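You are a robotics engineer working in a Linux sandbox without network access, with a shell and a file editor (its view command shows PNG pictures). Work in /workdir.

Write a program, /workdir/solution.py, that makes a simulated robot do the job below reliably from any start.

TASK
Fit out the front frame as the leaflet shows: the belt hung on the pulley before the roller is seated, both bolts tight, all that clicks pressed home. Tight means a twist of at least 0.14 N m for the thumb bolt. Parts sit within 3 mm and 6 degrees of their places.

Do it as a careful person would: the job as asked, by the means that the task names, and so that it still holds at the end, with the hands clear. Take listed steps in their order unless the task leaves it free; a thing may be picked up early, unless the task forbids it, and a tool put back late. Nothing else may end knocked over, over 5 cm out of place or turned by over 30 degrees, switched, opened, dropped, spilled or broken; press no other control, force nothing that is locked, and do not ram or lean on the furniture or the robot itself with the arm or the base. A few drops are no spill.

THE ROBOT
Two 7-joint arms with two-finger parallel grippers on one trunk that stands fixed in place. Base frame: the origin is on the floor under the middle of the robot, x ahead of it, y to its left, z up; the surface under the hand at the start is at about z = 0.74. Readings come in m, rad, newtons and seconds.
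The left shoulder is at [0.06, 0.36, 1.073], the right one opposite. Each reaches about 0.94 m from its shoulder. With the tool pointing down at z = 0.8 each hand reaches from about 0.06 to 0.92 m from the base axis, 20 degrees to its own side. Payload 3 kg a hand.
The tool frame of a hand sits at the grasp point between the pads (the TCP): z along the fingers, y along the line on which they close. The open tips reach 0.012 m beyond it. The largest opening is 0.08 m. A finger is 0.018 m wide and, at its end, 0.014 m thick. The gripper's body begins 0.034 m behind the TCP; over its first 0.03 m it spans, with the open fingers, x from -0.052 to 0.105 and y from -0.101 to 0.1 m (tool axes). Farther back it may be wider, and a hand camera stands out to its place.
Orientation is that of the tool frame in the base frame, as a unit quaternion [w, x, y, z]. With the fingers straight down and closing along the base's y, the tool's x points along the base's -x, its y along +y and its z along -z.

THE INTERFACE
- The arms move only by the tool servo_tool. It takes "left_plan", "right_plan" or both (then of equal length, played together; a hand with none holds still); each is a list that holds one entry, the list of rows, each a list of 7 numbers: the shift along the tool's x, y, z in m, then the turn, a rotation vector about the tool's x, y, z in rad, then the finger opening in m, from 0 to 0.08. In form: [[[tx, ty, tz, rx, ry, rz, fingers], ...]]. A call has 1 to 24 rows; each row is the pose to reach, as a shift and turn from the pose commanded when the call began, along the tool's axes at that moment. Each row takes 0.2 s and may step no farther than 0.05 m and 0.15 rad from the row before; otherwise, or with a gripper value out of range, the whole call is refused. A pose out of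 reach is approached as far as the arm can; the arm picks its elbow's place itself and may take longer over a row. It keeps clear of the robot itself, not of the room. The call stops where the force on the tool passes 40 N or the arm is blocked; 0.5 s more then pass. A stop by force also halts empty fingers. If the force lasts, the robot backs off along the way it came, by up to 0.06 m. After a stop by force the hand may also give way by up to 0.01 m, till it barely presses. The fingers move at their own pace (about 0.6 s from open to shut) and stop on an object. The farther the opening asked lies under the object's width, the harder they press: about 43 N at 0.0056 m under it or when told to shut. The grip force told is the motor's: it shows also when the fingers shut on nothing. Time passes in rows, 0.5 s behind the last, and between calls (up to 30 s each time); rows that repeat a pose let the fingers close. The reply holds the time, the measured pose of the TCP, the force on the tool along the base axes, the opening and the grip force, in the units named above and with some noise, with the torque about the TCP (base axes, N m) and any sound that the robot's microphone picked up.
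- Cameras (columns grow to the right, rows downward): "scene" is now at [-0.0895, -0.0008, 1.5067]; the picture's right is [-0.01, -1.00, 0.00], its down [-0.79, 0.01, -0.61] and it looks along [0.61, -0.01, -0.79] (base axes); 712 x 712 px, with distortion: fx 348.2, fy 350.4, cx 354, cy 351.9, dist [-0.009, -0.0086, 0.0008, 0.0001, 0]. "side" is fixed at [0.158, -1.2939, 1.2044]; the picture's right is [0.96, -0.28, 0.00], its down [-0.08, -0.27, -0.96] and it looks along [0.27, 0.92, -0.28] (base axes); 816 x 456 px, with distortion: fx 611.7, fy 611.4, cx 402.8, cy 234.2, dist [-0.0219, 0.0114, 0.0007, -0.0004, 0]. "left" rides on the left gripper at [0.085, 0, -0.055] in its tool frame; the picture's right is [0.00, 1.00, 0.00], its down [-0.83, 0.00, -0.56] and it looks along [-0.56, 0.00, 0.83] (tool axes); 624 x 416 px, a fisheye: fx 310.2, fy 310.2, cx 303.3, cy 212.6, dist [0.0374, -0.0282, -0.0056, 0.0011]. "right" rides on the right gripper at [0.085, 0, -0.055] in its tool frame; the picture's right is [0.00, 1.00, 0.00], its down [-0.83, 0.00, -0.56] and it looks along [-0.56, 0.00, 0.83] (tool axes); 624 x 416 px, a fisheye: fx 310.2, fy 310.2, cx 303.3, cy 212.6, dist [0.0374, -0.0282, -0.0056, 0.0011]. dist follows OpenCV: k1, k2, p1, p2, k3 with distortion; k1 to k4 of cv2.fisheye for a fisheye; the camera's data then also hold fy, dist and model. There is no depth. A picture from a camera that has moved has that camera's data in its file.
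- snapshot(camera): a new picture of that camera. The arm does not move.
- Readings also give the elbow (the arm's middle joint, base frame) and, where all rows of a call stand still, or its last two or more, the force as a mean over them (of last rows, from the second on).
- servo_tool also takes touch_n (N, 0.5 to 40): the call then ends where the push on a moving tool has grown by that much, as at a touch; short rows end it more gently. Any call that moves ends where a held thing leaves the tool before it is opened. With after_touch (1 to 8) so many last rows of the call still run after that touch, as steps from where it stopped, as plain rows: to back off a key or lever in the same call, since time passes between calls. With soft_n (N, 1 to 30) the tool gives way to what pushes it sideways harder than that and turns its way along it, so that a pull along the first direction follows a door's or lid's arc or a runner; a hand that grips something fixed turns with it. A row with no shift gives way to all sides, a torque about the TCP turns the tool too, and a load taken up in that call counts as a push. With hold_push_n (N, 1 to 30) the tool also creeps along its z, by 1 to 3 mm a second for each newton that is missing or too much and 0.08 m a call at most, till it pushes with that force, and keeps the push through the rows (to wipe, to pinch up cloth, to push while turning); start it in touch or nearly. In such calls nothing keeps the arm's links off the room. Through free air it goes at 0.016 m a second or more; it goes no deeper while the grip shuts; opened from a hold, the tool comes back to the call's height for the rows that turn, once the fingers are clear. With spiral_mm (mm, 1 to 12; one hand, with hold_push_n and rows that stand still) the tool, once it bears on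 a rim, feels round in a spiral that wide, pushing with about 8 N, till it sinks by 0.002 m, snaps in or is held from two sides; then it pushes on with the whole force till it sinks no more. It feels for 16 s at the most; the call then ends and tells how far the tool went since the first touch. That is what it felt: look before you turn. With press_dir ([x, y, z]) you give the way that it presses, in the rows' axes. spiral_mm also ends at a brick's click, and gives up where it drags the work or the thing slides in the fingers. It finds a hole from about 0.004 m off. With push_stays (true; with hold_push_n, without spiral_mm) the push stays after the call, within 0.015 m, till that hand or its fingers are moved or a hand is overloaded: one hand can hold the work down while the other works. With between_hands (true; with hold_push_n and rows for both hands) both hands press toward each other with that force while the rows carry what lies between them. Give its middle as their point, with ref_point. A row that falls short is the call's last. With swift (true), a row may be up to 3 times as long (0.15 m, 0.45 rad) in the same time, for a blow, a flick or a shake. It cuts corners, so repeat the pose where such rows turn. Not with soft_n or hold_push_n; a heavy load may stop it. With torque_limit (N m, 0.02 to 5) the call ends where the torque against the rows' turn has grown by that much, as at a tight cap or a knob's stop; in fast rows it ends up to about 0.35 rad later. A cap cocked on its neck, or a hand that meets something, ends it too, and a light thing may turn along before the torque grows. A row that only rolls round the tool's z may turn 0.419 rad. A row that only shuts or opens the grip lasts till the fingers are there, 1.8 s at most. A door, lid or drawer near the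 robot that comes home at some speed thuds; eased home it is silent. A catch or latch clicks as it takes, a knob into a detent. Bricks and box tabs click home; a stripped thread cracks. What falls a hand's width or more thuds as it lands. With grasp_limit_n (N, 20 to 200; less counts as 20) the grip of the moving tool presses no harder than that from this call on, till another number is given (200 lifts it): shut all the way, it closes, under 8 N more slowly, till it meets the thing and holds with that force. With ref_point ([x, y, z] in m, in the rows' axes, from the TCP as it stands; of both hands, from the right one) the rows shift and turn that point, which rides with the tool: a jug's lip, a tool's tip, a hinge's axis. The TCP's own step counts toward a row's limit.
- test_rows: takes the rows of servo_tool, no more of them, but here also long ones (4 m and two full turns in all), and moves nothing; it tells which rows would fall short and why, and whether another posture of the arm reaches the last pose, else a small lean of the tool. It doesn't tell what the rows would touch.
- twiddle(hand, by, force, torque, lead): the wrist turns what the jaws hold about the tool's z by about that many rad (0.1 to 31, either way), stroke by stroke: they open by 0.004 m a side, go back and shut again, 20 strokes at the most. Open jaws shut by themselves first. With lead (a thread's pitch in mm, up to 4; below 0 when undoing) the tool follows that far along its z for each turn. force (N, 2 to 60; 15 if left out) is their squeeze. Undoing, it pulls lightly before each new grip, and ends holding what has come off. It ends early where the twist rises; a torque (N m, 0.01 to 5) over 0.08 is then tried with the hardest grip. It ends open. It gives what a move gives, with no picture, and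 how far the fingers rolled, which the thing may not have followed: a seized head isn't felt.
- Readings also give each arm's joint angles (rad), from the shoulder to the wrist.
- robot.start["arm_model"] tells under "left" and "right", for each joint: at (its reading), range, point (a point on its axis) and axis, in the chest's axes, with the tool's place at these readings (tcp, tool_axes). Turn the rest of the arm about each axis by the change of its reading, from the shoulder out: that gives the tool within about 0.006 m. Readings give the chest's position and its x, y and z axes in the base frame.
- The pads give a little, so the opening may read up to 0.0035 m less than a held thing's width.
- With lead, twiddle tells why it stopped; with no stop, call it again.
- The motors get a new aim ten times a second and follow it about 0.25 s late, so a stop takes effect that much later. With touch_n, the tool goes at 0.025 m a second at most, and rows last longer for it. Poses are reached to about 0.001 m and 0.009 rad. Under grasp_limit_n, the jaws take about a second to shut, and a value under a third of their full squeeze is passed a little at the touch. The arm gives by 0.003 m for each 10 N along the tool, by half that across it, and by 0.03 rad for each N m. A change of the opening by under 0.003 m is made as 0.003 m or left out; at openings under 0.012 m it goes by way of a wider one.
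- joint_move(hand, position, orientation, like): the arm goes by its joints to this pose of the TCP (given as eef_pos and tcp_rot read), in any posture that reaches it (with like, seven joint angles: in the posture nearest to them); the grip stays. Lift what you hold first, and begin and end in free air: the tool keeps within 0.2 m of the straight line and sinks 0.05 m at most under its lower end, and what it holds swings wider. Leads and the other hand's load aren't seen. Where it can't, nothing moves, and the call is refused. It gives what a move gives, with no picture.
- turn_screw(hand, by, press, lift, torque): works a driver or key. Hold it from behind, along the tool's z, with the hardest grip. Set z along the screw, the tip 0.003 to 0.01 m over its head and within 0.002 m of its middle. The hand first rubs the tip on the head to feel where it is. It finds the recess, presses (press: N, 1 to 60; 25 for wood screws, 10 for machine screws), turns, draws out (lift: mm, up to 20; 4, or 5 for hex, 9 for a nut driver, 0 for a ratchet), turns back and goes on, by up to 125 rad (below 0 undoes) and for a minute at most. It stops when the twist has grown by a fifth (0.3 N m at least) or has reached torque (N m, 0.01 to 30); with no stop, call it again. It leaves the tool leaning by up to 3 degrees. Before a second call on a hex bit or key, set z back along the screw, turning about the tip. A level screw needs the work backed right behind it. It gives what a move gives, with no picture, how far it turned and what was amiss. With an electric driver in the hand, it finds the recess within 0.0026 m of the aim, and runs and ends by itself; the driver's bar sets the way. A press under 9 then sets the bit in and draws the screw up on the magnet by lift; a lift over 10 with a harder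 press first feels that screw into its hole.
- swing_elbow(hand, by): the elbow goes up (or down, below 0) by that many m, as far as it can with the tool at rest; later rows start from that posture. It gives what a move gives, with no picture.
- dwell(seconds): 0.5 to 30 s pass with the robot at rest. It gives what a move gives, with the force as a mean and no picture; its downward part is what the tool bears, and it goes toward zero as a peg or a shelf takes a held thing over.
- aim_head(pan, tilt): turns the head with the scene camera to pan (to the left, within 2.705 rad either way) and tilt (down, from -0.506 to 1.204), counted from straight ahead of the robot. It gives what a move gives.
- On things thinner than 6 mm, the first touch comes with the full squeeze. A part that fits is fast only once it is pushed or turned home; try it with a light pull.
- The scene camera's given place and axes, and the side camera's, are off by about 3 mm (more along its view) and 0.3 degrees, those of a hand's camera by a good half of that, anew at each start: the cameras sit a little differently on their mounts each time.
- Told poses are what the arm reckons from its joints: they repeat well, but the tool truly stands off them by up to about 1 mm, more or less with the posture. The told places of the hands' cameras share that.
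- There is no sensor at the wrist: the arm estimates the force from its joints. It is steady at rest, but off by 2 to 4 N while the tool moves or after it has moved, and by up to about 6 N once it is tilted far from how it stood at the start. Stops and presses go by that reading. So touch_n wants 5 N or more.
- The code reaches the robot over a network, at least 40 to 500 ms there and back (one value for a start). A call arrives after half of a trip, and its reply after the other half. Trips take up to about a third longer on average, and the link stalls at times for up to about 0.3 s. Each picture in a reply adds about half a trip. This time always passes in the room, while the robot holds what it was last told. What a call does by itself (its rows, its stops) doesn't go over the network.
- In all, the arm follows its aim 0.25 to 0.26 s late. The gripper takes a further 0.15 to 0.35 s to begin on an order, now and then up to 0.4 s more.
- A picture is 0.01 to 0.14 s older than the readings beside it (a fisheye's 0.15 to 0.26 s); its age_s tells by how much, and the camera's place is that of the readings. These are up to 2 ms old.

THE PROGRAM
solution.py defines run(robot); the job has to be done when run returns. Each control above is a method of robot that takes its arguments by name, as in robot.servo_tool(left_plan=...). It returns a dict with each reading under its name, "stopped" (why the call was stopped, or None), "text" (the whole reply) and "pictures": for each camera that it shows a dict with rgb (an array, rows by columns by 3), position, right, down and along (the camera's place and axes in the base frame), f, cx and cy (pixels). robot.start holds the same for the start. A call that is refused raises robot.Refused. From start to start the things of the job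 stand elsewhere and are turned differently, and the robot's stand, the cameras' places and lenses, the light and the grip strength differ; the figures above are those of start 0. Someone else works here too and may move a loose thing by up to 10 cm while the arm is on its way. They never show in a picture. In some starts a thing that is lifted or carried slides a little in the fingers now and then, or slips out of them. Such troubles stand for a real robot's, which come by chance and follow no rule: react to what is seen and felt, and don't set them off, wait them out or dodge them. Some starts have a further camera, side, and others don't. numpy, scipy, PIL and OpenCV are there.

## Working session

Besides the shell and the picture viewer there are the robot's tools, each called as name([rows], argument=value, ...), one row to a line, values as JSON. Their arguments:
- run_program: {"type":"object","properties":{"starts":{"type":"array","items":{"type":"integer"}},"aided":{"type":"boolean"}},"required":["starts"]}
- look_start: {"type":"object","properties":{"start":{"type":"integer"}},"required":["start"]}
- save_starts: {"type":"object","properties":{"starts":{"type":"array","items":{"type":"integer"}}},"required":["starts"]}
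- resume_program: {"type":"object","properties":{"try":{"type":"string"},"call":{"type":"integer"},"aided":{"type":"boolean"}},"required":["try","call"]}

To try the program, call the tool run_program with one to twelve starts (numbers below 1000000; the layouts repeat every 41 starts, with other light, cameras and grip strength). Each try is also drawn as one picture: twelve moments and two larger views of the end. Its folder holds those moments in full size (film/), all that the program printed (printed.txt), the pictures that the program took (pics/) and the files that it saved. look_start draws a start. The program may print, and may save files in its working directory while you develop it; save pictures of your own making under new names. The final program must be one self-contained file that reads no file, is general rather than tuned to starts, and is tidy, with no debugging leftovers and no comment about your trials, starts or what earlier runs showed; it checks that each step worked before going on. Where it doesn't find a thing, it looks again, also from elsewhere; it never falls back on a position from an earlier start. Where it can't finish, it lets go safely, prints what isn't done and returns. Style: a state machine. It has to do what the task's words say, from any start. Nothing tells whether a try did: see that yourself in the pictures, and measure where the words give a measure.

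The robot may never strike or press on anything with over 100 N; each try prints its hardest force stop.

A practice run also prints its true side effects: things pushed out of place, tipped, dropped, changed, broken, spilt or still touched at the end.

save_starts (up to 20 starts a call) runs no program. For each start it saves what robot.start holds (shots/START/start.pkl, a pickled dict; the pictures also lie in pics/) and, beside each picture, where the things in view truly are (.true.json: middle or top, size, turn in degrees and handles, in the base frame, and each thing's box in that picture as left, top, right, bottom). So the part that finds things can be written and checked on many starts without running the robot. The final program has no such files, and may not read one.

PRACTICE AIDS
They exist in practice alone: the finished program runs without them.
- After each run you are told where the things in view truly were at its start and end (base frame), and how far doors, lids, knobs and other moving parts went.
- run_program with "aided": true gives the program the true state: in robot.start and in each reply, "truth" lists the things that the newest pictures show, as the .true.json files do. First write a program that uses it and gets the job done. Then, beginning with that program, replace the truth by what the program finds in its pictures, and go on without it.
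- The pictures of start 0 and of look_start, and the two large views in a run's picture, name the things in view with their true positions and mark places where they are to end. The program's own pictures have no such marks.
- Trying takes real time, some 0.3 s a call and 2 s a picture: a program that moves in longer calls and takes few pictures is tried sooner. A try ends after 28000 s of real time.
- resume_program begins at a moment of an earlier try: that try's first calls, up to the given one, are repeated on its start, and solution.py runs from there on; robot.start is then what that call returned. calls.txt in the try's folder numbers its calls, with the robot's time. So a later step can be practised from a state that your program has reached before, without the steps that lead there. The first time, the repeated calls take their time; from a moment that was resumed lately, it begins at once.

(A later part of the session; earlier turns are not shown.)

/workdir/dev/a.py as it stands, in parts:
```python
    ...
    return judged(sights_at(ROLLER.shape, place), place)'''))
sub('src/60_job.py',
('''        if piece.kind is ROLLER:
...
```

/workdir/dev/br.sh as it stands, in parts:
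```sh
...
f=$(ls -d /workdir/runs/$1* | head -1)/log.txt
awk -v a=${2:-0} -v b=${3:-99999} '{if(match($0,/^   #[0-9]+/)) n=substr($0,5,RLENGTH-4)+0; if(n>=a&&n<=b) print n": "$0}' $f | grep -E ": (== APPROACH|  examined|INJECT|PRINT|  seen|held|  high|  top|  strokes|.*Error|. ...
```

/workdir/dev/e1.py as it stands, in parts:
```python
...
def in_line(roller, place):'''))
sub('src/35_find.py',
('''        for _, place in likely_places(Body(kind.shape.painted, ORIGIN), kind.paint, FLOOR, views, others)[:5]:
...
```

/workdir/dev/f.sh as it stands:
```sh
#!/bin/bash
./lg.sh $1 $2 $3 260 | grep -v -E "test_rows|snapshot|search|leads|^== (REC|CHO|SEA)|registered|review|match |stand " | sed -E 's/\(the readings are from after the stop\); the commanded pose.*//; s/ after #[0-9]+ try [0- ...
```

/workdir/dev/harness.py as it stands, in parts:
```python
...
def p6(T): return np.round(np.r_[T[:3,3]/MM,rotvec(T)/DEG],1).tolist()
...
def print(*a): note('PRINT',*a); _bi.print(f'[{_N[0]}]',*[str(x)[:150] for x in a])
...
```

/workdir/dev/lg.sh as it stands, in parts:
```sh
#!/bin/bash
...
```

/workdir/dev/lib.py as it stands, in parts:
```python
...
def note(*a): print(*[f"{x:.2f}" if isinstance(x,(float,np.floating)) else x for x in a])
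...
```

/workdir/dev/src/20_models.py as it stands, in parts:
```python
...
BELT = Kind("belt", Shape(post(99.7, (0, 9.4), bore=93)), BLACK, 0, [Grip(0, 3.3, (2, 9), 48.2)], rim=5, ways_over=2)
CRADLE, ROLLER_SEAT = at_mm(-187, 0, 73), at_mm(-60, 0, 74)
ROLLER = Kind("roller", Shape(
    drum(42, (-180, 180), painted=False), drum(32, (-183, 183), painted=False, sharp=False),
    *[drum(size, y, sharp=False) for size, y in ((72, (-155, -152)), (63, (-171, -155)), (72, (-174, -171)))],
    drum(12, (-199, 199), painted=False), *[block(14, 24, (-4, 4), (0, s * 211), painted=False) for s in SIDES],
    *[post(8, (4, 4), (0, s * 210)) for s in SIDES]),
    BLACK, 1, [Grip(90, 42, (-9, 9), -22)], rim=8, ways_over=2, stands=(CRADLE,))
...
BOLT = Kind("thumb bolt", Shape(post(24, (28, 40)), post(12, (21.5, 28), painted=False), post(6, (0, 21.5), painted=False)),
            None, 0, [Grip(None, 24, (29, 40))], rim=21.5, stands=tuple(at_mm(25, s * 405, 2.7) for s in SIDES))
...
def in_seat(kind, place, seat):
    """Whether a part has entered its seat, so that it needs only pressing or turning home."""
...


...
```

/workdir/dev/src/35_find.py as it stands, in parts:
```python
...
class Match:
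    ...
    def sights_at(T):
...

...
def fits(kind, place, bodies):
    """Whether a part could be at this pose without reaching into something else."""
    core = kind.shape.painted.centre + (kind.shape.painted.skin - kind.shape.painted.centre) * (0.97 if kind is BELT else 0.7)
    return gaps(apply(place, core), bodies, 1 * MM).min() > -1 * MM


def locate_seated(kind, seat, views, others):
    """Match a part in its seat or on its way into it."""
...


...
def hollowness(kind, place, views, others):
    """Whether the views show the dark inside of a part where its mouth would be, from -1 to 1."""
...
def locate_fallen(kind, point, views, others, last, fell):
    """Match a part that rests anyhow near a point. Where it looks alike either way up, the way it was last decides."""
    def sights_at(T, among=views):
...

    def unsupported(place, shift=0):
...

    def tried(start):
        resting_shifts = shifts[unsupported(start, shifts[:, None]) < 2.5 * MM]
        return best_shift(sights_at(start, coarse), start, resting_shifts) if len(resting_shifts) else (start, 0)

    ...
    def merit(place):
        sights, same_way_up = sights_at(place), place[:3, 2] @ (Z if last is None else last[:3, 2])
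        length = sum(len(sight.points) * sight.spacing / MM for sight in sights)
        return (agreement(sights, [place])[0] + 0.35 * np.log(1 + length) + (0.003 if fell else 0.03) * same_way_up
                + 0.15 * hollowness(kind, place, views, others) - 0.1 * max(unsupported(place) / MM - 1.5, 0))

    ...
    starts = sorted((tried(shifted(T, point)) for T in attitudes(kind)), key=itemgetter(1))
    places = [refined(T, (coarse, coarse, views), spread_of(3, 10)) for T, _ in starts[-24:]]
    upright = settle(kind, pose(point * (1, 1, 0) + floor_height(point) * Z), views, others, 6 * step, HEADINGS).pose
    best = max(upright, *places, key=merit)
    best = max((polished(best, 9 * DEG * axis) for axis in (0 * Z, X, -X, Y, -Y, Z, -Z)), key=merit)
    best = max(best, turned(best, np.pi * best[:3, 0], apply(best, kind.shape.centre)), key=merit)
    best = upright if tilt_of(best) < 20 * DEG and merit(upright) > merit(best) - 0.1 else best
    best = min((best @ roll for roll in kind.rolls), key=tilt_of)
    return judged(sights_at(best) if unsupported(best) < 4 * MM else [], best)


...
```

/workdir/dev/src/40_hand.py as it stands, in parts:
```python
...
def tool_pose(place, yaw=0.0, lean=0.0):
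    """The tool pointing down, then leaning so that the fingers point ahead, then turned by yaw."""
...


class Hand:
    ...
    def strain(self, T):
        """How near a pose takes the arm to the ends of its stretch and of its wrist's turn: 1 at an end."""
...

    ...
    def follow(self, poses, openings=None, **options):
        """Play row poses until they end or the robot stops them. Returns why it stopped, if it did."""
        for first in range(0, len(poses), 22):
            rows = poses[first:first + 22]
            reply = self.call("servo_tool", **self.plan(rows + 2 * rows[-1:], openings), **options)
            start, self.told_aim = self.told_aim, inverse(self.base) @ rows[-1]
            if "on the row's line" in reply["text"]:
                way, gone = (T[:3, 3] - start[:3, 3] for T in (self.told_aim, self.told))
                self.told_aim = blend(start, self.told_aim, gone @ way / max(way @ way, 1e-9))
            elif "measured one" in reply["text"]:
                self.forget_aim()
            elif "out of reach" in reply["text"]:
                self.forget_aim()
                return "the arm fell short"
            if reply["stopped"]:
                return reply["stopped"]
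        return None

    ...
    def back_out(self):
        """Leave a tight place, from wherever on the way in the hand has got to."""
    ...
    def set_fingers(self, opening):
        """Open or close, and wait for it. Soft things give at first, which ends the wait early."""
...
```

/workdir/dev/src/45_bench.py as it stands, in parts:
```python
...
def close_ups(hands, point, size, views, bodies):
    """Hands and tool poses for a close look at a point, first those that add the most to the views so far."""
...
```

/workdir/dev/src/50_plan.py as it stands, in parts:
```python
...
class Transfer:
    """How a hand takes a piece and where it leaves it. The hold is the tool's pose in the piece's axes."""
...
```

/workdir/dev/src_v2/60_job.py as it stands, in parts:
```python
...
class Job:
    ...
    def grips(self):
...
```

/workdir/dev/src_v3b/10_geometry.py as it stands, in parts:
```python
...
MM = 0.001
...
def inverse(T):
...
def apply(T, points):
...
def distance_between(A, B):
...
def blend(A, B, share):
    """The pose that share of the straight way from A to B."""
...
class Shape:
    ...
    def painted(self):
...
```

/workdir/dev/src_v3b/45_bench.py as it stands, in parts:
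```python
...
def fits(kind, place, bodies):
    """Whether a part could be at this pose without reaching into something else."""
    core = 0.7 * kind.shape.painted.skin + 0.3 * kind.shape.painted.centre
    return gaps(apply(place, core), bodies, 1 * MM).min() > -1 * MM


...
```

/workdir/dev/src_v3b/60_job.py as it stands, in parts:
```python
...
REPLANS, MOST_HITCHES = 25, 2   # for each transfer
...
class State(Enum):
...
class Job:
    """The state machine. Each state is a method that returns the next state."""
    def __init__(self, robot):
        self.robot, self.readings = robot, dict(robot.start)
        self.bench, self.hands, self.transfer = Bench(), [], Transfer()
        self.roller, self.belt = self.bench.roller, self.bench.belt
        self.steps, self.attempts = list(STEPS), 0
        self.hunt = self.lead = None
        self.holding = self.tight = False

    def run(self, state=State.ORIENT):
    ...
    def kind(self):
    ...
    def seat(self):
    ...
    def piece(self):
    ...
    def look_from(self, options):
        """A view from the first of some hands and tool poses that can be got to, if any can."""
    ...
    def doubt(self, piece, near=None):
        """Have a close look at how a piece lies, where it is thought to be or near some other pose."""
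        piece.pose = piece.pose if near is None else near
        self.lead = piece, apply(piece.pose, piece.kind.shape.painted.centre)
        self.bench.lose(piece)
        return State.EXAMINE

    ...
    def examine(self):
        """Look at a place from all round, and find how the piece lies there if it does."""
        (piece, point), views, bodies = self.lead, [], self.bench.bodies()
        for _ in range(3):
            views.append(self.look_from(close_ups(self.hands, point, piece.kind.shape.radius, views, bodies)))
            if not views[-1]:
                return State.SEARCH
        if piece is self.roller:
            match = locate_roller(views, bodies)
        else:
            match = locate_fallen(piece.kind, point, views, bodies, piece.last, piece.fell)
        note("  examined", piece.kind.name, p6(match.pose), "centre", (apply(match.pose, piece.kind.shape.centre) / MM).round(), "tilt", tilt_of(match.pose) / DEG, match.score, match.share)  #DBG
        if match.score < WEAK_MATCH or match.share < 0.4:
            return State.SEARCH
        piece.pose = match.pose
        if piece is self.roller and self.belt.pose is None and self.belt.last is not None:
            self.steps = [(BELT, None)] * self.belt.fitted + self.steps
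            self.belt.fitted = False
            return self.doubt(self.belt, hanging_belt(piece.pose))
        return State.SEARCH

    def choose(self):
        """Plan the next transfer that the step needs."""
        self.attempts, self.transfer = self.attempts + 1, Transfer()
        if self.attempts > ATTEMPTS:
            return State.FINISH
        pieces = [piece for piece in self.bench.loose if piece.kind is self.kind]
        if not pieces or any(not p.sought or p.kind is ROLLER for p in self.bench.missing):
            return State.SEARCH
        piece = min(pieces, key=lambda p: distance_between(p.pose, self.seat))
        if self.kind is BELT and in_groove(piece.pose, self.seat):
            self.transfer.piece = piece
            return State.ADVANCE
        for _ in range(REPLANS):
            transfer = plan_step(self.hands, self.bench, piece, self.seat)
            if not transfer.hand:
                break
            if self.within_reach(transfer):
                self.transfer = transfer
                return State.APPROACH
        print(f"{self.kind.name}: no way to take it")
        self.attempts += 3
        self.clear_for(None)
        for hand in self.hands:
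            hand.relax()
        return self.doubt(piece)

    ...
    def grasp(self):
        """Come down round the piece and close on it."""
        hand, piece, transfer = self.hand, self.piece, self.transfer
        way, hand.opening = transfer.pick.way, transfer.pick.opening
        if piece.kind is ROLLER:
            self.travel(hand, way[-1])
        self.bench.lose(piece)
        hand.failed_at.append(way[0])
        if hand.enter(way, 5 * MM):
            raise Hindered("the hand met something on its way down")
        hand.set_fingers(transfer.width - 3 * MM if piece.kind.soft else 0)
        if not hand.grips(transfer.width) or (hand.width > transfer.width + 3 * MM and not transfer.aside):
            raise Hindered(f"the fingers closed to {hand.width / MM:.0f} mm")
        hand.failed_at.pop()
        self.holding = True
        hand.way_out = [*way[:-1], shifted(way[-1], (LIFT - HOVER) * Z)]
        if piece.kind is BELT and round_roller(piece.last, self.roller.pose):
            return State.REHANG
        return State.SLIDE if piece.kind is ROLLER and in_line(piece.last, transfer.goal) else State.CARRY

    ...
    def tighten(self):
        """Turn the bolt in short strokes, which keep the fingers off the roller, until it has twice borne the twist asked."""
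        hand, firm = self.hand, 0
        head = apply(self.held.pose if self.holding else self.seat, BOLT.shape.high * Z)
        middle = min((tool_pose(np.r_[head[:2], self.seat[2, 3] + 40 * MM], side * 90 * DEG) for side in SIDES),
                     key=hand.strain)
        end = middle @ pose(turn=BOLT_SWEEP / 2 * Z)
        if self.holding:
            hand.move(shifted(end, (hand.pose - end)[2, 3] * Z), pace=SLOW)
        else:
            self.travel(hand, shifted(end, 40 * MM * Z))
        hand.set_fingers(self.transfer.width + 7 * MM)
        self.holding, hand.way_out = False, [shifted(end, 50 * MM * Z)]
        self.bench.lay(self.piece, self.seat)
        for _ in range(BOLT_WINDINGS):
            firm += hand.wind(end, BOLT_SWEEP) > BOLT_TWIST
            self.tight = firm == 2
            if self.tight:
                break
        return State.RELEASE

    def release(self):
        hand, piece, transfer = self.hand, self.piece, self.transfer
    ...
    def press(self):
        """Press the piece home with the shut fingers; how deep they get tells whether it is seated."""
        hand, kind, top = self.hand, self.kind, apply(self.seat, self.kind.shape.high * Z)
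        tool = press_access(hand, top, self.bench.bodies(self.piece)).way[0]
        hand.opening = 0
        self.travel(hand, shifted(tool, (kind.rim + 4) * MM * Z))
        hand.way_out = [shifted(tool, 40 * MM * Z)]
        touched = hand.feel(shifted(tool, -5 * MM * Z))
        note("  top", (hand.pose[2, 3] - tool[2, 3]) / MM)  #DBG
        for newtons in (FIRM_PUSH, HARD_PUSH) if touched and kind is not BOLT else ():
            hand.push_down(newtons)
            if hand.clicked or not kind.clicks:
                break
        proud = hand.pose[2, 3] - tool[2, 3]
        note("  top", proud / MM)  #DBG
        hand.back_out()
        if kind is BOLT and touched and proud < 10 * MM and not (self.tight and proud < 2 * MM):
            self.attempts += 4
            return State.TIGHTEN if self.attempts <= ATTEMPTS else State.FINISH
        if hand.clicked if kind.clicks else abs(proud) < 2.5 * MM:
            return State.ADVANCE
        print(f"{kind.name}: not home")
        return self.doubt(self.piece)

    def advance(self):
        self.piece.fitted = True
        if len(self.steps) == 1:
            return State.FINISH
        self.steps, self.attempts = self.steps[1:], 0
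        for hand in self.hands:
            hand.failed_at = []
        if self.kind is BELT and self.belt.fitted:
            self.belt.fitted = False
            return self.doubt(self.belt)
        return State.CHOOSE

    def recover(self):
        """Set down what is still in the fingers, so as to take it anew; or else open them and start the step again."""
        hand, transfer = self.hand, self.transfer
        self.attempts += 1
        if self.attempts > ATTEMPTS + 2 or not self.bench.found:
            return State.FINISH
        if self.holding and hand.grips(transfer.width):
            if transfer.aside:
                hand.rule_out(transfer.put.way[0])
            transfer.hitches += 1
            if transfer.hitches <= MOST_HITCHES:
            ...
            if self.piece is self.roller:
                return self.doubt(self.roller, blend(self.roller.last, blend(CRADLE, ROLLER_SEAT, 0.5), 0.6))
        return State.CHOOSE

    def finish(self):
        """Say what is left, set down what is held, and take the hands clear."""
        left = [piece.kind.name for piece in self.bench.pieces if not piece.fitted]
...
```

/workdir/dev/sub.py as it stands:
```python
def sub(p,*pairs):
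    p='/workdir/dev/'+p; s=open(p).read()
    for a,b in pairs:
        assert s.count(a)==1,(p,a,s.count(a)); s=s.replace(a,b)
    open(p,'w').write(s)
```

```bash
cd /workdir/dev; cat > e2.py <<'EOF'
from sub import sub
sub('src/35_find.py',
('''    core = kind.shape.painted.centre + (kind.shape.painted.skin - kind.shape.painted.centre) * (0.97 if kind is BELT else 0.7)
''','''    core = 0.7 * kind.shape.painted.skin + 0.3 * kind.shape.painted.centre
'''),
('''    def tried(start):''','''    def possible(place):
        return unsupported(place) < 4 * MM and (kind is BELT or fits(kind, place, others))

    def tried(start):'''),
('''                + 0.15 * hollowness(kind, place, views, others) - 0.1 * max(unsupported(place) / MM - 1.5, 0))''',
'''                + 0.15 * hollowness(kind, place, views, others) + 0.3 * possible(place)
                - 0.1 * max(unsupported(place) / MM - 1.5, 0))'''),
('''sights_at(best) if unsupported(best) < 4 * MM else []''','''sights_at(best) if possible(best) else []'''))
sub('src/60_job.py',
('''        self.holding = self.tight = False
''','''        self.holding = self.tight = self.jammed = False
'''),
('''            match = locate_fallen(piece.kind, point, views, bodies, piece.last, piece.fell)
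''','''            match = locate_fallen(piece.kind, point, views, bodies, piece.last, piece.fell)
        if piece.kind is self.kind not in (BELT, ROLLER) and np.linalg.norm((point - self.seat[:3, 3])[:2]) < 30 * MM:
            seated = locate_seated(self.kind, self.seat, views, bodies)
            note("  seated", p6(inverse(self.seat) @ seated.pose), seated.score, seated.share, "or", match.score)  #DBG
            match = replace(seated, share=1) if seated.score > match.score - 0.05 else match
'''),
('''            return State.ADVANCE
        for _ in range(REPLANS):''','''            return State.ADVANCE
        if self.kind not in (BELT, ROLLER) and in_seat(self.kind, piece.pose, self.seat) and not self.jammed:
            self.transfer = Transfer(hand=min(self.hands, key=lambda hand: hand.strain(tool_pose(self.seat[:3, 3]))), piece=piece)
            return State.PRESS
        for _ in range(REPLANS):'''),
('''        self.holding = True
''','''        self.holding, self.jammed = True, False
'''),
('''        hand, firm = self.hand, 0
''','''        hand, firm, self.tight = self.hand, 0, False
'''),
('''        hand.set_fingers(self.transfer.width + 7 * MM)
''','''        hand.set_fingers(BOLT.grips[0].width * MM + 7 * MM)
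'''),
('''            if self.tight:
                break
        return State.RELEASE
''','''            if self.tight:
                break
        hand.back_out()
        return State.PRESS
'''),
('''        print(f"{kind.name}: not home")
''','''        print(f"{kind.name}: not home")
        self.jammed = True
'''),
('''        self.steps, self.attempts = self.steps[1:], 0
        for hand in self.hands:
            hand.failed_at = []
''','''        self.steps, self.attempts, self.tight, self.jammed = self.steps[1:], 0, False, False
        for hand in self.hands:
            hand.failed_at, hand.clicked = [], False
'''),
('''                return self.doubt(self.roller, blend(self.roller.last, blend(CRADLE, ROLLER_SEAT, 0.5), 0.6))
''','''                return self.doubt(self.roller, blend(self.roller.last, blend(CRADLE, ROLLER_SEAT, 0.5), 0.6))
            if distance_between(self.piece.last, transfer.goal) < 45 * MM:
                self.lead = self.piece, apply(transfer.goal, self.piece.kind.shape.painted.centre)
                return State.EXAMINE
'''))
EOF
python e2.py; grep -n "clicked" src/*.py; cat src/10_geometry.py | sed -n 1,112p
```

```text
src/40_hand.py:28:        self.failed_at, self.way_out, self.clicked, self.easy_joints = [], [], False, self.joints
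src/40_hand.py:137:        self.clicked |= any(line.startswith("heard") and ("snap" in line or "click" in line) for line in reply["text"].splitlines())
src/60_job.py:301:            hand.clicked, hand.way_out = False, [shifted(tool, 50 * MM * Z)]
src/60_job.py:309:            if hand.clicked or not on_rim() and np.linalg.norm((hand.pose - tool)[:2, 3]) < 8 * MM:
src/60_job.py:351:        return self.doubt(piece) if transfer.aside else State.ADVANCE if hand.clicked and piece.kind.clicks else State.PRESS
src/60_job.py:378:            if hand.clicked or not kind.clicks:
src/60_job.py:386:        if hand.clicked if kind.clicks else abs(proud) < 2.5 * MM:
src/60_job.py:398:            hand.failed_at, hand.clicked = [], False
import itertools
from collections import Counter
from copy import copy
from dataclasses import dataclass, replace
from enum import Enum, auto
from functools import cache, cached_property
from operator import attrgetter, itemgetter

import cv2
import numpy as np
from scipy.ndimage import maximum_filter1d
from scipy.signal import argrelextrema
from scipy.spatial.transform import Rotation

MM = 0.001
DEG = np.pi / 180
X, Y, Z = np.eye(3)
ORIGIN = np.eye(4)


# ------------------------------------------------------------------ poses

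def pose(shift=(0, 0, 0), turn=(0, 0, 0)):
    """A 4 x 4 pose from a shift and a rotation vector."""
    T = np.eye(4)
    T[:3, :3] = cv2.Rodrigues(np.array(turn, float))[0]
    T[:3, 3] = shift
    return T


def at_mm(x, y, z=0):
    return pose(np.array([x, y, z]) * MM)


def inverse(T):
    out = np.eye(4)
    out[:3, :3] = T[:3, :3].T
    out[:3, 3] = -T[:3, 3] @ T[:3, :3]
    return out


def apply(T, points):
    return np.asarray(points) @ T[:3, :3].T + T[:3, 3]


def apply_each(poses, points):
    poses = np.asarray(poses)
    return points @ poses[:, :3, :3].transpose(0, 2, 1) + poses[:, None, :3, 3]


def shifted(T, shift):
    """T moved along the outer axes."""
    out = T.copy()
    out[:3, 3] += shift
    return out


def turned(T, turn, about):
    """T turned round a point, both given in the outer axes."""
    return pose(about, turn) @ shifted(T, -np.asarray(about))


def rotvec(T):
    return Rotation.from_matrix(T[:3, :3]).as_rotvec()


def angle_between(A, B):
    return np.arccos(np.clip(((A[:3, :3] * B[:3, :3]).sum() - 1) / 2, -1, 1))


def distance_between(A, B):
    return np.linalg.norm(A[:3, 3] - B[:3, 3])


def tilt_of(T):
    return np.arccos(np.clip(T[2, 2], -1, 1))


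def blend(A, B, share):
    """The pose that share of the straight way from A to B."""
    step = inverse(A) @ B
    return A @ pose(step[:3, 3] * share, rotvec(step) * share)


def unit(v):
    return v / (np.linalg.norm(v, axis=-1, keepdims=True) + 1e-12)


def swing(start, end):
    """The shortest turn that takes one direction into another."""
    axis = np.cross(start, end)
    return unit(axis) * np.arctan2(np.linalg.norm(axis), start @ end)


def adjoint(T):
    """Maps a small shift and turn given in the axes of T to the outer axes."""
    R = T[:3, :3]
    return np.block([[R, np.cross(T[:3, 3], R.T).T], [np.zeros((3, 3)), R]])


def ticks(reach, step):
    """Evenly spaced values from -reach to reach, zero among them."""
    count = round(reach / step)
    return np.arange(-count, count + 1) * step


def grid(*axes):
    return np.stack(np.meshgrid(*axes, indexing="ij"), -1).reshape(-1, len(axes))


# ------------------------------------------------------------------ solids
```

```bash
cd /workdir/dev; cat > e3.py <<'EOF'
from sub import sub
sub('src/60_job.py',
('''match = replace(seated, share=1) if seated.score''','''match = seated if seated.score'''),
('''            self.transfer = Transfer(hand=min(self.hands, key=lambda hand: hand.strain(tool_pose(self.seat[:3, 3]))), piece=piece)
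''','''            hand = min(self.hands, key=lambda hand: hand.strain(tool_pose(self.seat[:3, 3])) - hand.clicked)
            self.transfer = Transfer(hand=hand, piece=piece)
'''),
('''        piece.pose = piece.pose if near is None else near
''','''        piece.pose = next(place for place in (near, piece.pose, piece.last) if place is not None)
'''))
EOF
python e3.py; cat > seats.py <<'EOF'
_adv0=Job.advance; _choose0=Job.choose; _DONE=set()
def _probe(job,label):
    kind=job.kind
    if kind in (BELT,ROLLER): return
    point=apply(job.seat,kind.shape.painted.centre); views=[]
    there=[p for p in job.bench.pieces if p.pose is not None and p.kind is kind and distance_between(p.pose,job.seat)<.005]
    for p in there: p.pose=None
    bodies=job.bench.bodies()
    for _ in range(3): views.append(job.look_from(close_ups(job.hands,point,kind.shape.radius,views,bodies)))
    m=locate_fallen(kind,point,views,bodies,job.seat,False); s=locate_seated(kind,job.seat,views,bodies)
    note('PROBE',label,kind.name,'seated',p6(inverse(job.seat)@s.pose),s.score,s.share,'fallen',p6(inverse(job.seat)@m.pose),m.score,m.share)
    for p in there: p.pose=job.seat
def _adv(job):
    _probe(job,'full'); return _adv0(job)
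def _choose(job):
    if len(job.steps) not in _DONE and not job.bench.missing: _DONE.add(len(job.steps)); _probe(job,'empty')
    return _choose0(job)
Job.advance=_adv; Job.choose=_choose
EOF
python build.py GO_ON=1 CAP=1500 seats.py
```

```text
2520 lines
```

run_program(starts=[21], aided=true)

```text
start 21: the program ran to its end; ended at 2615 s after 937 calls; force stops 3, the hardest at 40 N; side effects: none; picture: runs/031_start21/film.png
truly, at the start (base frame, m): drive roller middle [0.313, -0.015, 0.813], turned -90.0 degrees; ribbed belt middle [0.315, -0.384, 0.744], turned -94.0 degrees; frame wheel middle [0.44, 0.39, 0.769], turned -90.0 degrees; motor pad middle [0.694, 0.377, 0.749], turned -82.0 degrees; frame wheel middle [0.44, -0.42, 0.769], turned -90.0 degrees; motor pad middle [0.711, -0.362, 0.749], turned -122.0 degrees; finned power module middle [0.308, 0.347, 0.755], turned -96.0 degrees; capacitor middle [0.384, 0.361, 0.758], turned -90.0 degrees; cord grommet middle [0.39, 0.268, 0.751], turned -16.0 degrees; wheel hood middle [0.471, 0.267, 0.754], turned -126.0 degrees; deck cushion middle [0.541, 0.323, 0.747], turned -92.0 degrees; corner bumper middle [0.597, 0.324, 0.75], turned -125.0 degrees; thumb bolt middle [0.525, 0.39, 0.763], turned -90.0 degrees; wheel hood middle [0.448, -0.305, 0.754], turned -115.0 degrees; deck cushion middle [0.564, -0.329, 0.747], turned -91.0 degrees; corner bumper middle [0.638, -0.318, 0.75], turned -52.0 degrees
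truly, at the end (base frame, m): drive roller middle [0.44, -0.015, 0.814], turned -90.0 degrees; ribbed belt middle [0.44, -0.179, 0.8], turned 0.0 degrees; frame wheel middle [0.539, 0.226, 0.785], turned 90.0 degrees; motor pad middle [0.548, -0.125, 0.783], turned -84.0 degrees; frame wheel middle [0.54, -0.256, 0.785], turned -90.0 degrees; motor pad middle [0.548, -0.055, 0.783], turned -122.0 degrees; finned power module middle [0.543, 0.116, 0.789], turned -90.0 degrees; capacitor middle [0.542, 0.015, 0.792], turned -151.0 degrees; cord grommet middle [0.6, -0.015, 0.809], turned -90.0 degrees; wheel hood middle [0.54, 0.226, 0.804], turned -90.0 degrees; deck cushion middle [0.398, 0.195, 0.817], turned -62.0 degrees; corner bumper middle [0.6, 0.183, 0.82], turned -139.0 degrees; thumb bolt middle [0.44, 0.195, 0.816], turned -120.0 degrees; wheel hood middle [0.54, -0.256, 0.804], turned -90.0 degrees; deck cushion middle [0.398, -0.225, 0.817], turned -57.0 degrees; corner bumper middle [0.6, -0.213, 0.82], turned -71.0 degrees
[311] cord grommet: not home
[936] All parts are fitted.
calls 937 clock 2614.7 wall 2420 cpu 524
```

```bash
cd /workdir/dev; grep -E "PROBE|twist|seated|PRINT" /workdir/runs/031_start21/log.txt | sed -E 's/, /,/g; s/\.0\b//g; s/-0\b([^.])/0\1/g' | awk '/twist/{printf "%s ",$2;next}{print}' | cut -c1-190; ./f.sh 031 300 325 200
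```

```text
PROBE empty power module seated [-3.7,-3.3,10,0,0,-0.4] 0.19 1.00 fallen [-14.7,-19.4,-4.7,-77.1,-1.2,162.4] 0.00 0
PROBE full power module seated [0.4,0,2,0,0,-0.1] 1.47 1.00 fallen [0.4,-0.1,0.3,0,0,-0.1] 1.98 1.00
PROBE empty capacitor seated [-2.4,-2.9,0,0,0,0] 0.26 0.91 fallen [8.4,-12.7,16.3,87.5,-12.8,-151.4] 0.50 1.00
PROBE full capacitor seated [0.6,-0.3,-0.1,0,0,0] 1.40 0.84 fallen [0.6,-0.3,0,0,0,0] 1.39 0.84
PROBE empty motor pad seated [-0.9,-2.7,0,0,0,0] 0.06 1.00 fallen [10.3,-13.6,13.7,5.7,60.7,6.2] 0.25 1.00
PROBE full motor pad seated [0,-0.3,0.3,0,0,0] 1.46 1.00 fallen [0,-0.3,0.4,0,0,0] 1.46 1.00
PROBE empty motor pad seated [3.9,-1.5,8,0,0,0] 0.10 1.00 fallen [-28,-7,21.6,34.2,144.7,9.5] 0.22 1.00
PROBE full motor pad seated [-0.3,-0.1,0.2,0,0,0] 1.32 1.00 fallen [-0.3,-0.1,0.3,0,0,0] 1.30 1.00
PROBE empty sensor seated [2.1,3.9,-0.1,0,0,4.7] 0.01 0.77 fallen [-6.5,4.2,19.3,-7.3,27.4,-1.2] 0.29 1.00
PROBE full sensor seated [0.4,-0.1,-0.1,0,0,0] 1.68 0.72 fallen [0.4,-0.1,0,0,0,0.1] 0.00 0
PROBE empty breaker seated [-3.3,-3.2,0,0,0,0] 0.18 0.90 fallen [-7.1,-4,16.3,17.6,12.2,-121.7] 0.00 0
PROBE full breaker seated [0,-0.1,0,0,0,0] 1.55 0.85 fallen [-0.4,0.6,0.1,1.7,1.4,-1.4] 1.54 0.82
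PROBE empty cord grommet seated [0.8,1.2,0,0,0,3.9] 0.12 0.85 fallen [0.5,-17.2,14.5,-6.6,57.4,169.3] 0.57 1.00
PRINT cord grommet: not home
  seated [0.6,0.2,-0.3,0,0,0.1] 1.66 0.88 or 2.01
PROBE full cord grommet seated [0,-0.4,-0.1,0,0,-0.5] 1.29 0.89 fallen [0.1,-0.3,-0.1,0.6,-0.3,-0.4] 1.89 0.88
PROBE empty switch seated [-3.8,4.1,0.2,0,0,-0.4] 0.13 0.90 fallen [20.7,10.7,9.1,-9.7,-6.4,-3.3] 0.23 1.00
PROBE full switch seated [-0.1,0,0.1,0,0,-0.4] 1.33 0.87 fallen [0.7,-0.2,0.5,-4.4,0.7,179.6] 0.00 0
PROBE empty wheel seated [-3.4,0,0,0,0,-0.7] 0.74 0.75 fallen [3.4,0.4,-1.6,0.9,-0.1,-0.6] 1.14 0.81
PROBE full wheel seated [-0.4,0,0.2,0,0,-0.1] 0.98 0.88 fallen [0.2,0.2,0.3,0.2,-1.5,0.3] 1.51 0.87
PROBE empty wheel seated [-3.3,-0.1,0,0,0,0] 0.69 0.67 fallen [2.6,1.1,-2.3,1.8,1.5,-0.1] 1.20 0.82
PROBE full wheel seated [-0.5,-0.2,0.3,0,0,-0.1] 1.22 0.79 fallen [0,0,0.5,0.4,-0.9,-0.2] 1.60 0.79
PROBE empty hood seated [-2.6,0.4,8.2,0,0,0] 0.59 1.00 fallen [4.5,5.3,-12.3,-34.3,-7.5,176.5] 0.00 0
PROBE full hood seated [0.1,0,-0.3,0,0,-0.3] 1.64 1.00 fallen [0.2,0.1,-0.4,0.1,-0.4,179.5] 0.00 0
PROBE empty hood seated [0.5,0.1,9.9,0,0,0] 0.70 1.00 fallen [4.9,22.7,16.5,-39.5,12.1,138.2] 0.52 1.00
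PROBE full hood seated [0.1,-0.1,0.1,0,0,-0.1] 1.55 1.00 fallen [0.2,0.3,0.2,0.7,-0.9,-0.2] 0.00 0
PROBE empty thumb bolt seated [-3.8,0.3,4,0,0,0] 0.47 0.95 fallen [-11.5,-12.1,13.1,-22.1,21.2,60] 0.51 0.99
-0.08 0.05 -0.02 0.00 -0.02 -0.03 -0.02 -0.17 0.00 0.13 0.04 0.01 0.27 0.07 0.21 PROBE full thumb bolt seated [-0.2,-0.1,0.1,0,0,0] 1.54 0.97 fallen [20,-4.8,13.7,55.9,-3.9,-170.7] 0.76 1.00
PROBE empty thumb bolt seated [-1.8,3.2,2,0,0,0] 0.43 1.00 fallen [-7.1,7.2,63.6,0.6,168,-2.8] 0.51 1.00
-0.03 -0.03 0.01 -0.01 -0.02 -0.02 -0.03 0.03 -0.02 -0.16 -0.02 -0.14 0.16 0.12 0.02 0.16 PROBE full thumb bolt seated [0.3,0,-0.2,0,0,0] 1.71 1.00 fallen [18,-12.9,9.3,-54,19,142.1] 0.96 1.
PROBE empty bumper seated [0.3,2.3,6,0,0,0] 0.11 1.00 fallen [-11.6,-9.7,11.4,102.5,-8.3,-135.8] 0.51 1.00
PROBE full bumper seated [0,0.1,0.3,0,0,0] 1.15 1.00 fallen [0.3,0.7,1.4,7.4,4.1,-89.9] 0.00 0
PROBE empty cushion seated [3.3,0.1,1.9,0,0,0] 0.11 1.00 fallen [9.3,-7.5,17.2,-33.6,61,60.7] 0.15 1.00
PROBE full cushion seated [0.2,-0.1,-0.2,0,0,0] 1.78 1.00 fallen [0.3,-0.1,-0.3,0.2,-0.3,-14] 0.00 0
PROBE empty bumper seated [-2.4,-0.3,3.9,0,0,0] 0.15 1.00 fallen [-32.4,12,1.7,3.2,48.5,-1.2] 0.64 1.00
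PROBE full bumper seated [-0.3,-0.4,0.5,0,0,0] 1.28 1.00 fallen [-0.1,-1.4,1.2,-8.9,9.2,90.6] 0.00 0
PROBE empty cushion seated [-3.7,-1.5,2,0,0,0] 0.11 1.00 fallen [12.8,8.3,11.7,41.2,13.3,-146.4] 0.21 1.00
PROBE full cushion seated [0.1,-0.1,0.1,0,0,0] 1.81 1.00 fallen [0.2,0,0.1,0.6,-1.1,22.1] 0.00 0
PRINT All parts are fitted.
#300 right r6 p=[-108.9,283.1,53.4] F=[0,1,0] w=16.2 g=28 
#301 right r24 p=[89.7,26.8,145.9] F=[0,2,-1] w=16.2 g=29 
#302 right r6 p=[100.4,0.5,110.5] F=[-1,1,-1] w=16.2 g=28 
TRUE cord grommet [100,0,92] yaw -90 tilt 1
held 2.06 [-0.4,0,0.6] 2.26 [-2.3,2,1.3] 2.26 [-2.3,2,1.3]
== LOWER cord grommet 
#304 right r4 p=[100.4,0.6,103.5] F=[-1,0,1] w=16.2 g=28 
#305 right r14 tn8 p=[101.2,0.9,86.1] F=[-1,-1,5] w=16.2 g=28 
#306 right r23 tn27 p=[101.3,1.1,86] F=[-2,1,1] w=16.2 g=29  11: TOUCH
high 0.49
== RELEASE cord grommet 
#307 right r6 p=[100.4,1,85.2] F=[-1,0,-1] w=25.3 g=0 
#308 right r8 p=[100.3,0.9,134.8] F=[-1,0,-1] w=25.3 g=0 
== PRESS cord grommet 
#309 right r6 p=[100.2,0.2,107.9] F=[1,1,1] w=0 g=20 
#310 right r14 tn8 p=[99.7,0.6,89.7] F=[-4,-1,3] w=0 g=20 
top -2.52
top -2.52
#311 right r8 p=[100.1,0,131.6] F=[0,2,-2] w=0 g=20 
PRINT cord grommet: not home
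== EXAMINE cord grommet 
#313 right r6 p=[112.3,1,140.1] F=[-1,1,-1] w=80 g=0 
TRUE cord grommet [100,1,69] yaw -90 tilt 0
#316 right r24 p=[113.9,4,140.1] F=[-1,2,-2] w=80 g=0 
#317 right r8 p=[114.3,4.5,139.9] F=[-2,1,-2] w=80 g=0 
TRUE cord grommet [100,1,69] yaw -90 tilt 0
#320 right r15 p=[107,-13.4,140.4] F=[-2,2,-2] w=80 g=0 
TRUE cord grommet [100,1,69] yaw -90 tilt 0
seated [0.6,0.2,-0.3,0,-0,0.1] 1.66 0.88 or 2.01
examined cord grommet [100.5,0.3,58.1,0.3,-0.5,0.1] centre [100.   0.  69.] tilt 0.58 2.01 0.89
== APPROACH cord grommet  | right cost 0.61 piece [100.5,0.3,58.1,0.3,-0.5,0.1] hold [-0,0,25.5,0,-0,0] open 30 way 2 
#323 right r12 p=[100.3,0.4,153.6] F=[-2,2,-1] w=80 g=0 
TRUE cord grommet [100,1,69] yaw -90 tilt 0
seen [0.1,-0,0,-0,-0,-0.2] 1.64 0.90
== GRASP cord grommet 
#325 right r20 tn8 p=[100.7,0.2,83.5] F=[-1,2,0] w=30.4 g=0 
```

```bash
cd /workdir/dev; f=/workdir/runs/031_start21/log.txt; grep -n "== TIGHTEN" $f; n=$(grep -n "== TIGHTEN" $f | head -1 | cut -d: -f1); sed -n "$n,+56p" $f | cut -c1-230 | sed -E 's/servo_tool //; s/, /,/g'; grep -E "^  top" $f | tr '\n' ' '
```

```text
1181:== TIGHTEN thumb bolt after #671 try 1 cpu 420 wall 1671
1290:== TIGHTEN thumb bolt after #741 try 1 cpu 432 wall 1834
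== TIGHTEN thumb bolt after #671 try 1 cpu 420 wall 1671
   #672 right rows=7 t=1816 p=[-60.6,-209.7,102.6] F=[-4,0,4] w=23.8 g=28 
   #673 right rows=6 t=1818 p=[-60.6,-209.7,102.6] F=[0,0,2] w=30.7 g=0 
   #674 right rows=4 t=1820 p=[-59.0,-209.3,96.2] F=[-1,1,1] w=30.7 g=0 
   #675 right rows=24 t=1827 p=[-60.4,-209.7,96.1] F=[-5,1,0] w=24.0 g=27 
   #676 right rows=6 t=1830 p=[-60.4,-209.7,96.1] F=[0,1,0] w=30.9 g=0 
  twist -0.08
   #677 right rows=24 t=1837 p=[-60.4,-209.7,96.2] F=[-5,2,-1] w=24.0 g=28 
   #678 right rows=6 t=1840 p=[-59.5,-209.4,96.3] F=[-1,2,-1] w=31.0 g=0 
  twist 0.05
   #679 right rows=24 t=1847 p=[-60.5,-209.7,96.6] F=[-6,0,-1] w=24.0 g=28 
   #680 right rows=6 t=1850 p=[-60.5,-209.7,96.6] F=[-2,0,-2] w=31.0 g=0 
  twist -0.02
   #681 right rows=24 t=1858 p=[-60.8,-210.1,96.3] F=[-6,-2,2] w=23.8 g=28 
   #682 right rows=6 t=1860 p=[-60.8,-210.1,96.3] F=[1,1,-1] w=30.9 g=0 
  twist 0.00
   #683 right rows=24 t=1868 p=[-61.0,-210.4,96.4] F=[-7,-1,2] w=24.0 g=28 
   #684 right rows=6 t=1870 p=[-61.0,-210.4,96.4] F=[0,2,-1] w=31.0 g=0 
  twist -0.02
   #685 right rows=24 t=1877 p=[-60.6,-209.9,96.5] F=[-3,3,0] w=23.8 g=28 
   #686 right rows=6 t=1880 p=[-60.6,-209.9,96.5] F=[1,2,-1] w=30.9 g=0 
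  twist -0.03
   #687 right rows=24 t=1888 p=[-60.7,-210.0,96.1] F=[-7,-2,4] w=24.0 g=28 
   #688 right rows=6 t=1890 p=[-60.7,-210.0,96.1] F=[0,2,2] w=31.0 g=0 
  twist -0.02
   #689 right rows=24 t=1898 p=[-60.4,-209.6,96.1] F=[-3,2,-2] w=23.8 g=28 
   #690 right rows=6 t=1900 p=[-59.0,-209.4,96.3] F=[1,3,0] w=30.9 g=0 
  twist -0.17
   #691 right rows=24 t=1907 p=[-60.3,-209.6,96.1] F=[-5,1,1] w=24.2 g=28 
   #692 right rows=6 t=1910 p=[-60.3,-209.6,96.1] F=[-1,2,0] w=31.0 g=0 
  twist 0.00
   #693 right rows=24 t=1918 p=[-60.2,-209.6,96.0] F=[-4,2,1] w=23.8 g=28 
   #694 right rows=6 t=1920 p=[-58.7,-209.6,96.4] F=[1,0,1] w=30.9 g=0 
  twist 0.13
   #695 right rows=24 t=1927 p=[-60.7,-209.8,95.7] F=[-4,2,0] w=24.0 g=28 
   #696 right rows=6 t=1929 p=[-58.7,-209.9,96.6] F=[0,3,-1] w=31.0 g=0 
  twist 0.04
   #697 right rows=24 t=1937 p=[-60.6,-209.7,96.2] F=[-4,1,1] w=23.8 g=28 
   #698 right rows=6 t=1940 p=[-60.6,-209.7,96.2] F=[0,1,0] w=30.7 g=0 
  twist 0.01
   #699 right rows=24 t=1947 p=[-59.6,-208.5,96.0] F=[-4,1,2] w=23.8 g=27 
   #700 right rows=6 t=1950 p=[-59.1,-209.6,96.1] F=[0,1,2] w=30.7 g=0 
  twist 0.27
   #701 right rows=24 t=1957 p=[-59.9,-209.0,96.0] F=[-4,1,0] w=23.8 g=28 
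   #702 right rows=6 t=1959 p=[-59.0,-209.0,96.4] F=[0,0,0] w=30.7 g=0 
  twist 0.07
   #703 right rows=24 t=1966 p=[-60.0,-208.9,96.1] F=[-4,2,0] w=23.8 g=28 
   #704 right rows=6 t=1969 p=[-60.0,-208.9,96.1] F=[0,2,-1] w=30.7 g=0 
  twist 0.21
   #705 right rows=9 t=1972 p=[-59.7,-209.0,146.6] F=[-1,2,0] w=30.7 g=0 
== PRESS thumb bolt after #705 try 1 cpu 420 wall 1768
   #706 right rows=4 t=1973 p=[-59.9,-209.7,134.2] F=[-2,2,0] w=0.0 g=22 
   #707 right rows=19 touch_n=8 t=1977 p=[-59.5,-210.0,108.1] F=[1,1,0] w=0.0 g=22 stopped in row 17 (right hand): TOUCH
  top -0.49
  top -0.49
   #708 right rows=8 t=1980 p=[-59.1,-210.3,148.4] F=[-1,1,-1] w=0.0 g=22 
== ADVANCE thumb bolt after #708 try 1 cpu 420 wall 1772
  top -1.06   top -1.16   top 0.04   top -0.06   top -0.74   top -1.74   top 0.18   top -0.52   top -2.52   top -2.52   top -1.03   top -1.23   top 0.19   top 0.09   top -0.47   top -0.46   top -0.49   top -0.49   top 0.15   top 0.15   top 2.21   top 0.81   top 1.04   top -0.06   top 0.92   top -0.18 
```

```bash
cd /workdir/dev; cat exp9.py; grep -v "TRUE" /workdir/runs/030_start17/log.txt | grep -v "^   #" | cut -c1-200 | head -60
```

```text
def experiment(job,state):
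    _CUR[0]='X'; hand=job.hand
    head = apply(job.held.pose, BOLT.shape.high * Z)
    middle = min((tool_pose(np.r_[head[:2], job.seat[2, 3] + 40 * MM], side * 90 * DEG) for side in SIDES), key=hand.strain)
    end = middle @ pose(turn=BOLT_SWEEP / 2 * Z)
    hand.move(shifted(end, (hand.pose - end)[2, 3] * Z), pace=SLOW); hand.set_fingers(31*MM); hand.move(end,pace=SLOW)
    tz=lambda: float(hand.readings[hand.name+'_wrist_torque'][2])
    R=lambda a: end@pose(turn=a*DEG*Z)
    def play(angles,ws,**o):
        ps=[R(a) for a in angles]; r=hand.call('servo_tool',**hand.plan(ps,[w*MM for w in ws]),**o)
        hand.told_aim=inverse(hand.base)@ps[-1]
        if r['stopped']: hand.forget_aim()
        return r
    for k in range(21):
        play(2*[-21,-42,-63,-84,-84,-63,-42,-21,0,0,0],2*([31]*4+[0]*6+[31]))
        if k<7 and k%2==0: continue
        play([-20,-20,-20,-15,-10,-5,0],[31,31,0,0,0,0,0]); a=tz()
        play([0]*4,[0]*4); b=tz()
        play([0]*5,[31]*5); c=tz()
        play([0]*4,[31]*4); d=tz()
        play([-20,-20,-20,-20,-18,-18],[31,31,0,0,0,0]); e=tz()
        play([-18]*3,[31]*3);play([-18]*3,[0]*3); e2=tz()
        r=play(list(np.linspace(-17,0,12)),[0]*12,torque_limit=0.17); f=tz(); st=r['stopped']; ang=rotvec(inverse(end)@hand.pose)[2]/DEG
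        hand.set_fingers(31*MM); g=tz(); hand.follow(hand.through([end],SLOW))
        note('TWIST',2*k+2,'|',a,b,c,d,'|',e,e2,f,g,(st or '')[:18],ang)
    hand.move(shifted(end,50*MM*Z),pace=SLOW)
TWIST 4 | -0.09 -0.09 -0.12 -0.12 | -0.01 -0.01 0.18 0.16 stopped in row 6 ( -12.15
TWIST 8 | -0.17 -0.17 -0.19 -0.18 | 0.25 0.24 0.06 -0.05  -0.30
TWIST 12 | -0.03 -0.04 -0.03 -0.02 | 0.16 0.13 0.20 0.18 stopped in row 7 ( -11.48
TWIST 16 | 0.07 0.09 0.06 0.07 | 0.07 -0.10 0.13 0.13 stopped in row 5 ( -12.51
TWIST 18 | 0.13 0.13 0.15 0.16 | 0.07 0.06 0.02 -0.05  -0.26
TWIST 20 | 0.08 0.07 0.07 0.07 | 0.12 0.05 0.12 0.13 stopped in row 7 ( -9.99
TWIST 22 | 0.23 0.18 0.03 0.04 | 0.15 -0.02 -0.04 -0.04 stopped in row 3 ( -15.43
TWIST 24 | 0.26 0.25 0.06 0.05 | 0.37 0.14 0.08 0.15 stopped in row 3 ( -18.07
TWIST 26 | 0.35 0.35 0.14 0.17 | 0.52 0.19 0.20 0.22 stopped in row 2 ( -18.42
TWIST 28 | 0.35 0.33 0.14 0.14 | 0.49 0.16 -0.02 0.01 stopped in row 2 ( -18.74
TWIST 30 | 0.35 0.34 0.16 0.15 | 0.39 0.08 -0.02 0.01 stopped in row 2 ( -17.75
TWIST 32 | 0.37 0.34 0.15 0.16 | 0.35 0.03 -0.04 0.04 stopped in row 2 ( -18.90
TWIST 34 | 0.52 0.52 0.29 0.30 | 0.29 0.00 0.06 0.09 stopped in row 2 ( -18.74
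TWIST 36 | 0.30 0.29 0.10 0.09 | 0.41 0.09 0.10 0.16 stopped in row 2 ( -18.07
TWIST 38 | 0.21 0.17 -0.03 -0.02 | 0.32 -0.01 0.01 0.10 stopped in row 2 ( -18.42
TWIST 40 | 0.23 0.23 0.05 0.04 | 0.44 0.10 -0.14 -0.09 stopped in row 2 ( -18.99
TWIST 42 | 0.30 0.33 0.12 0.12 | 0.26 -0.06 0.01 0.07 stopped in row 2 ( -18.48
```

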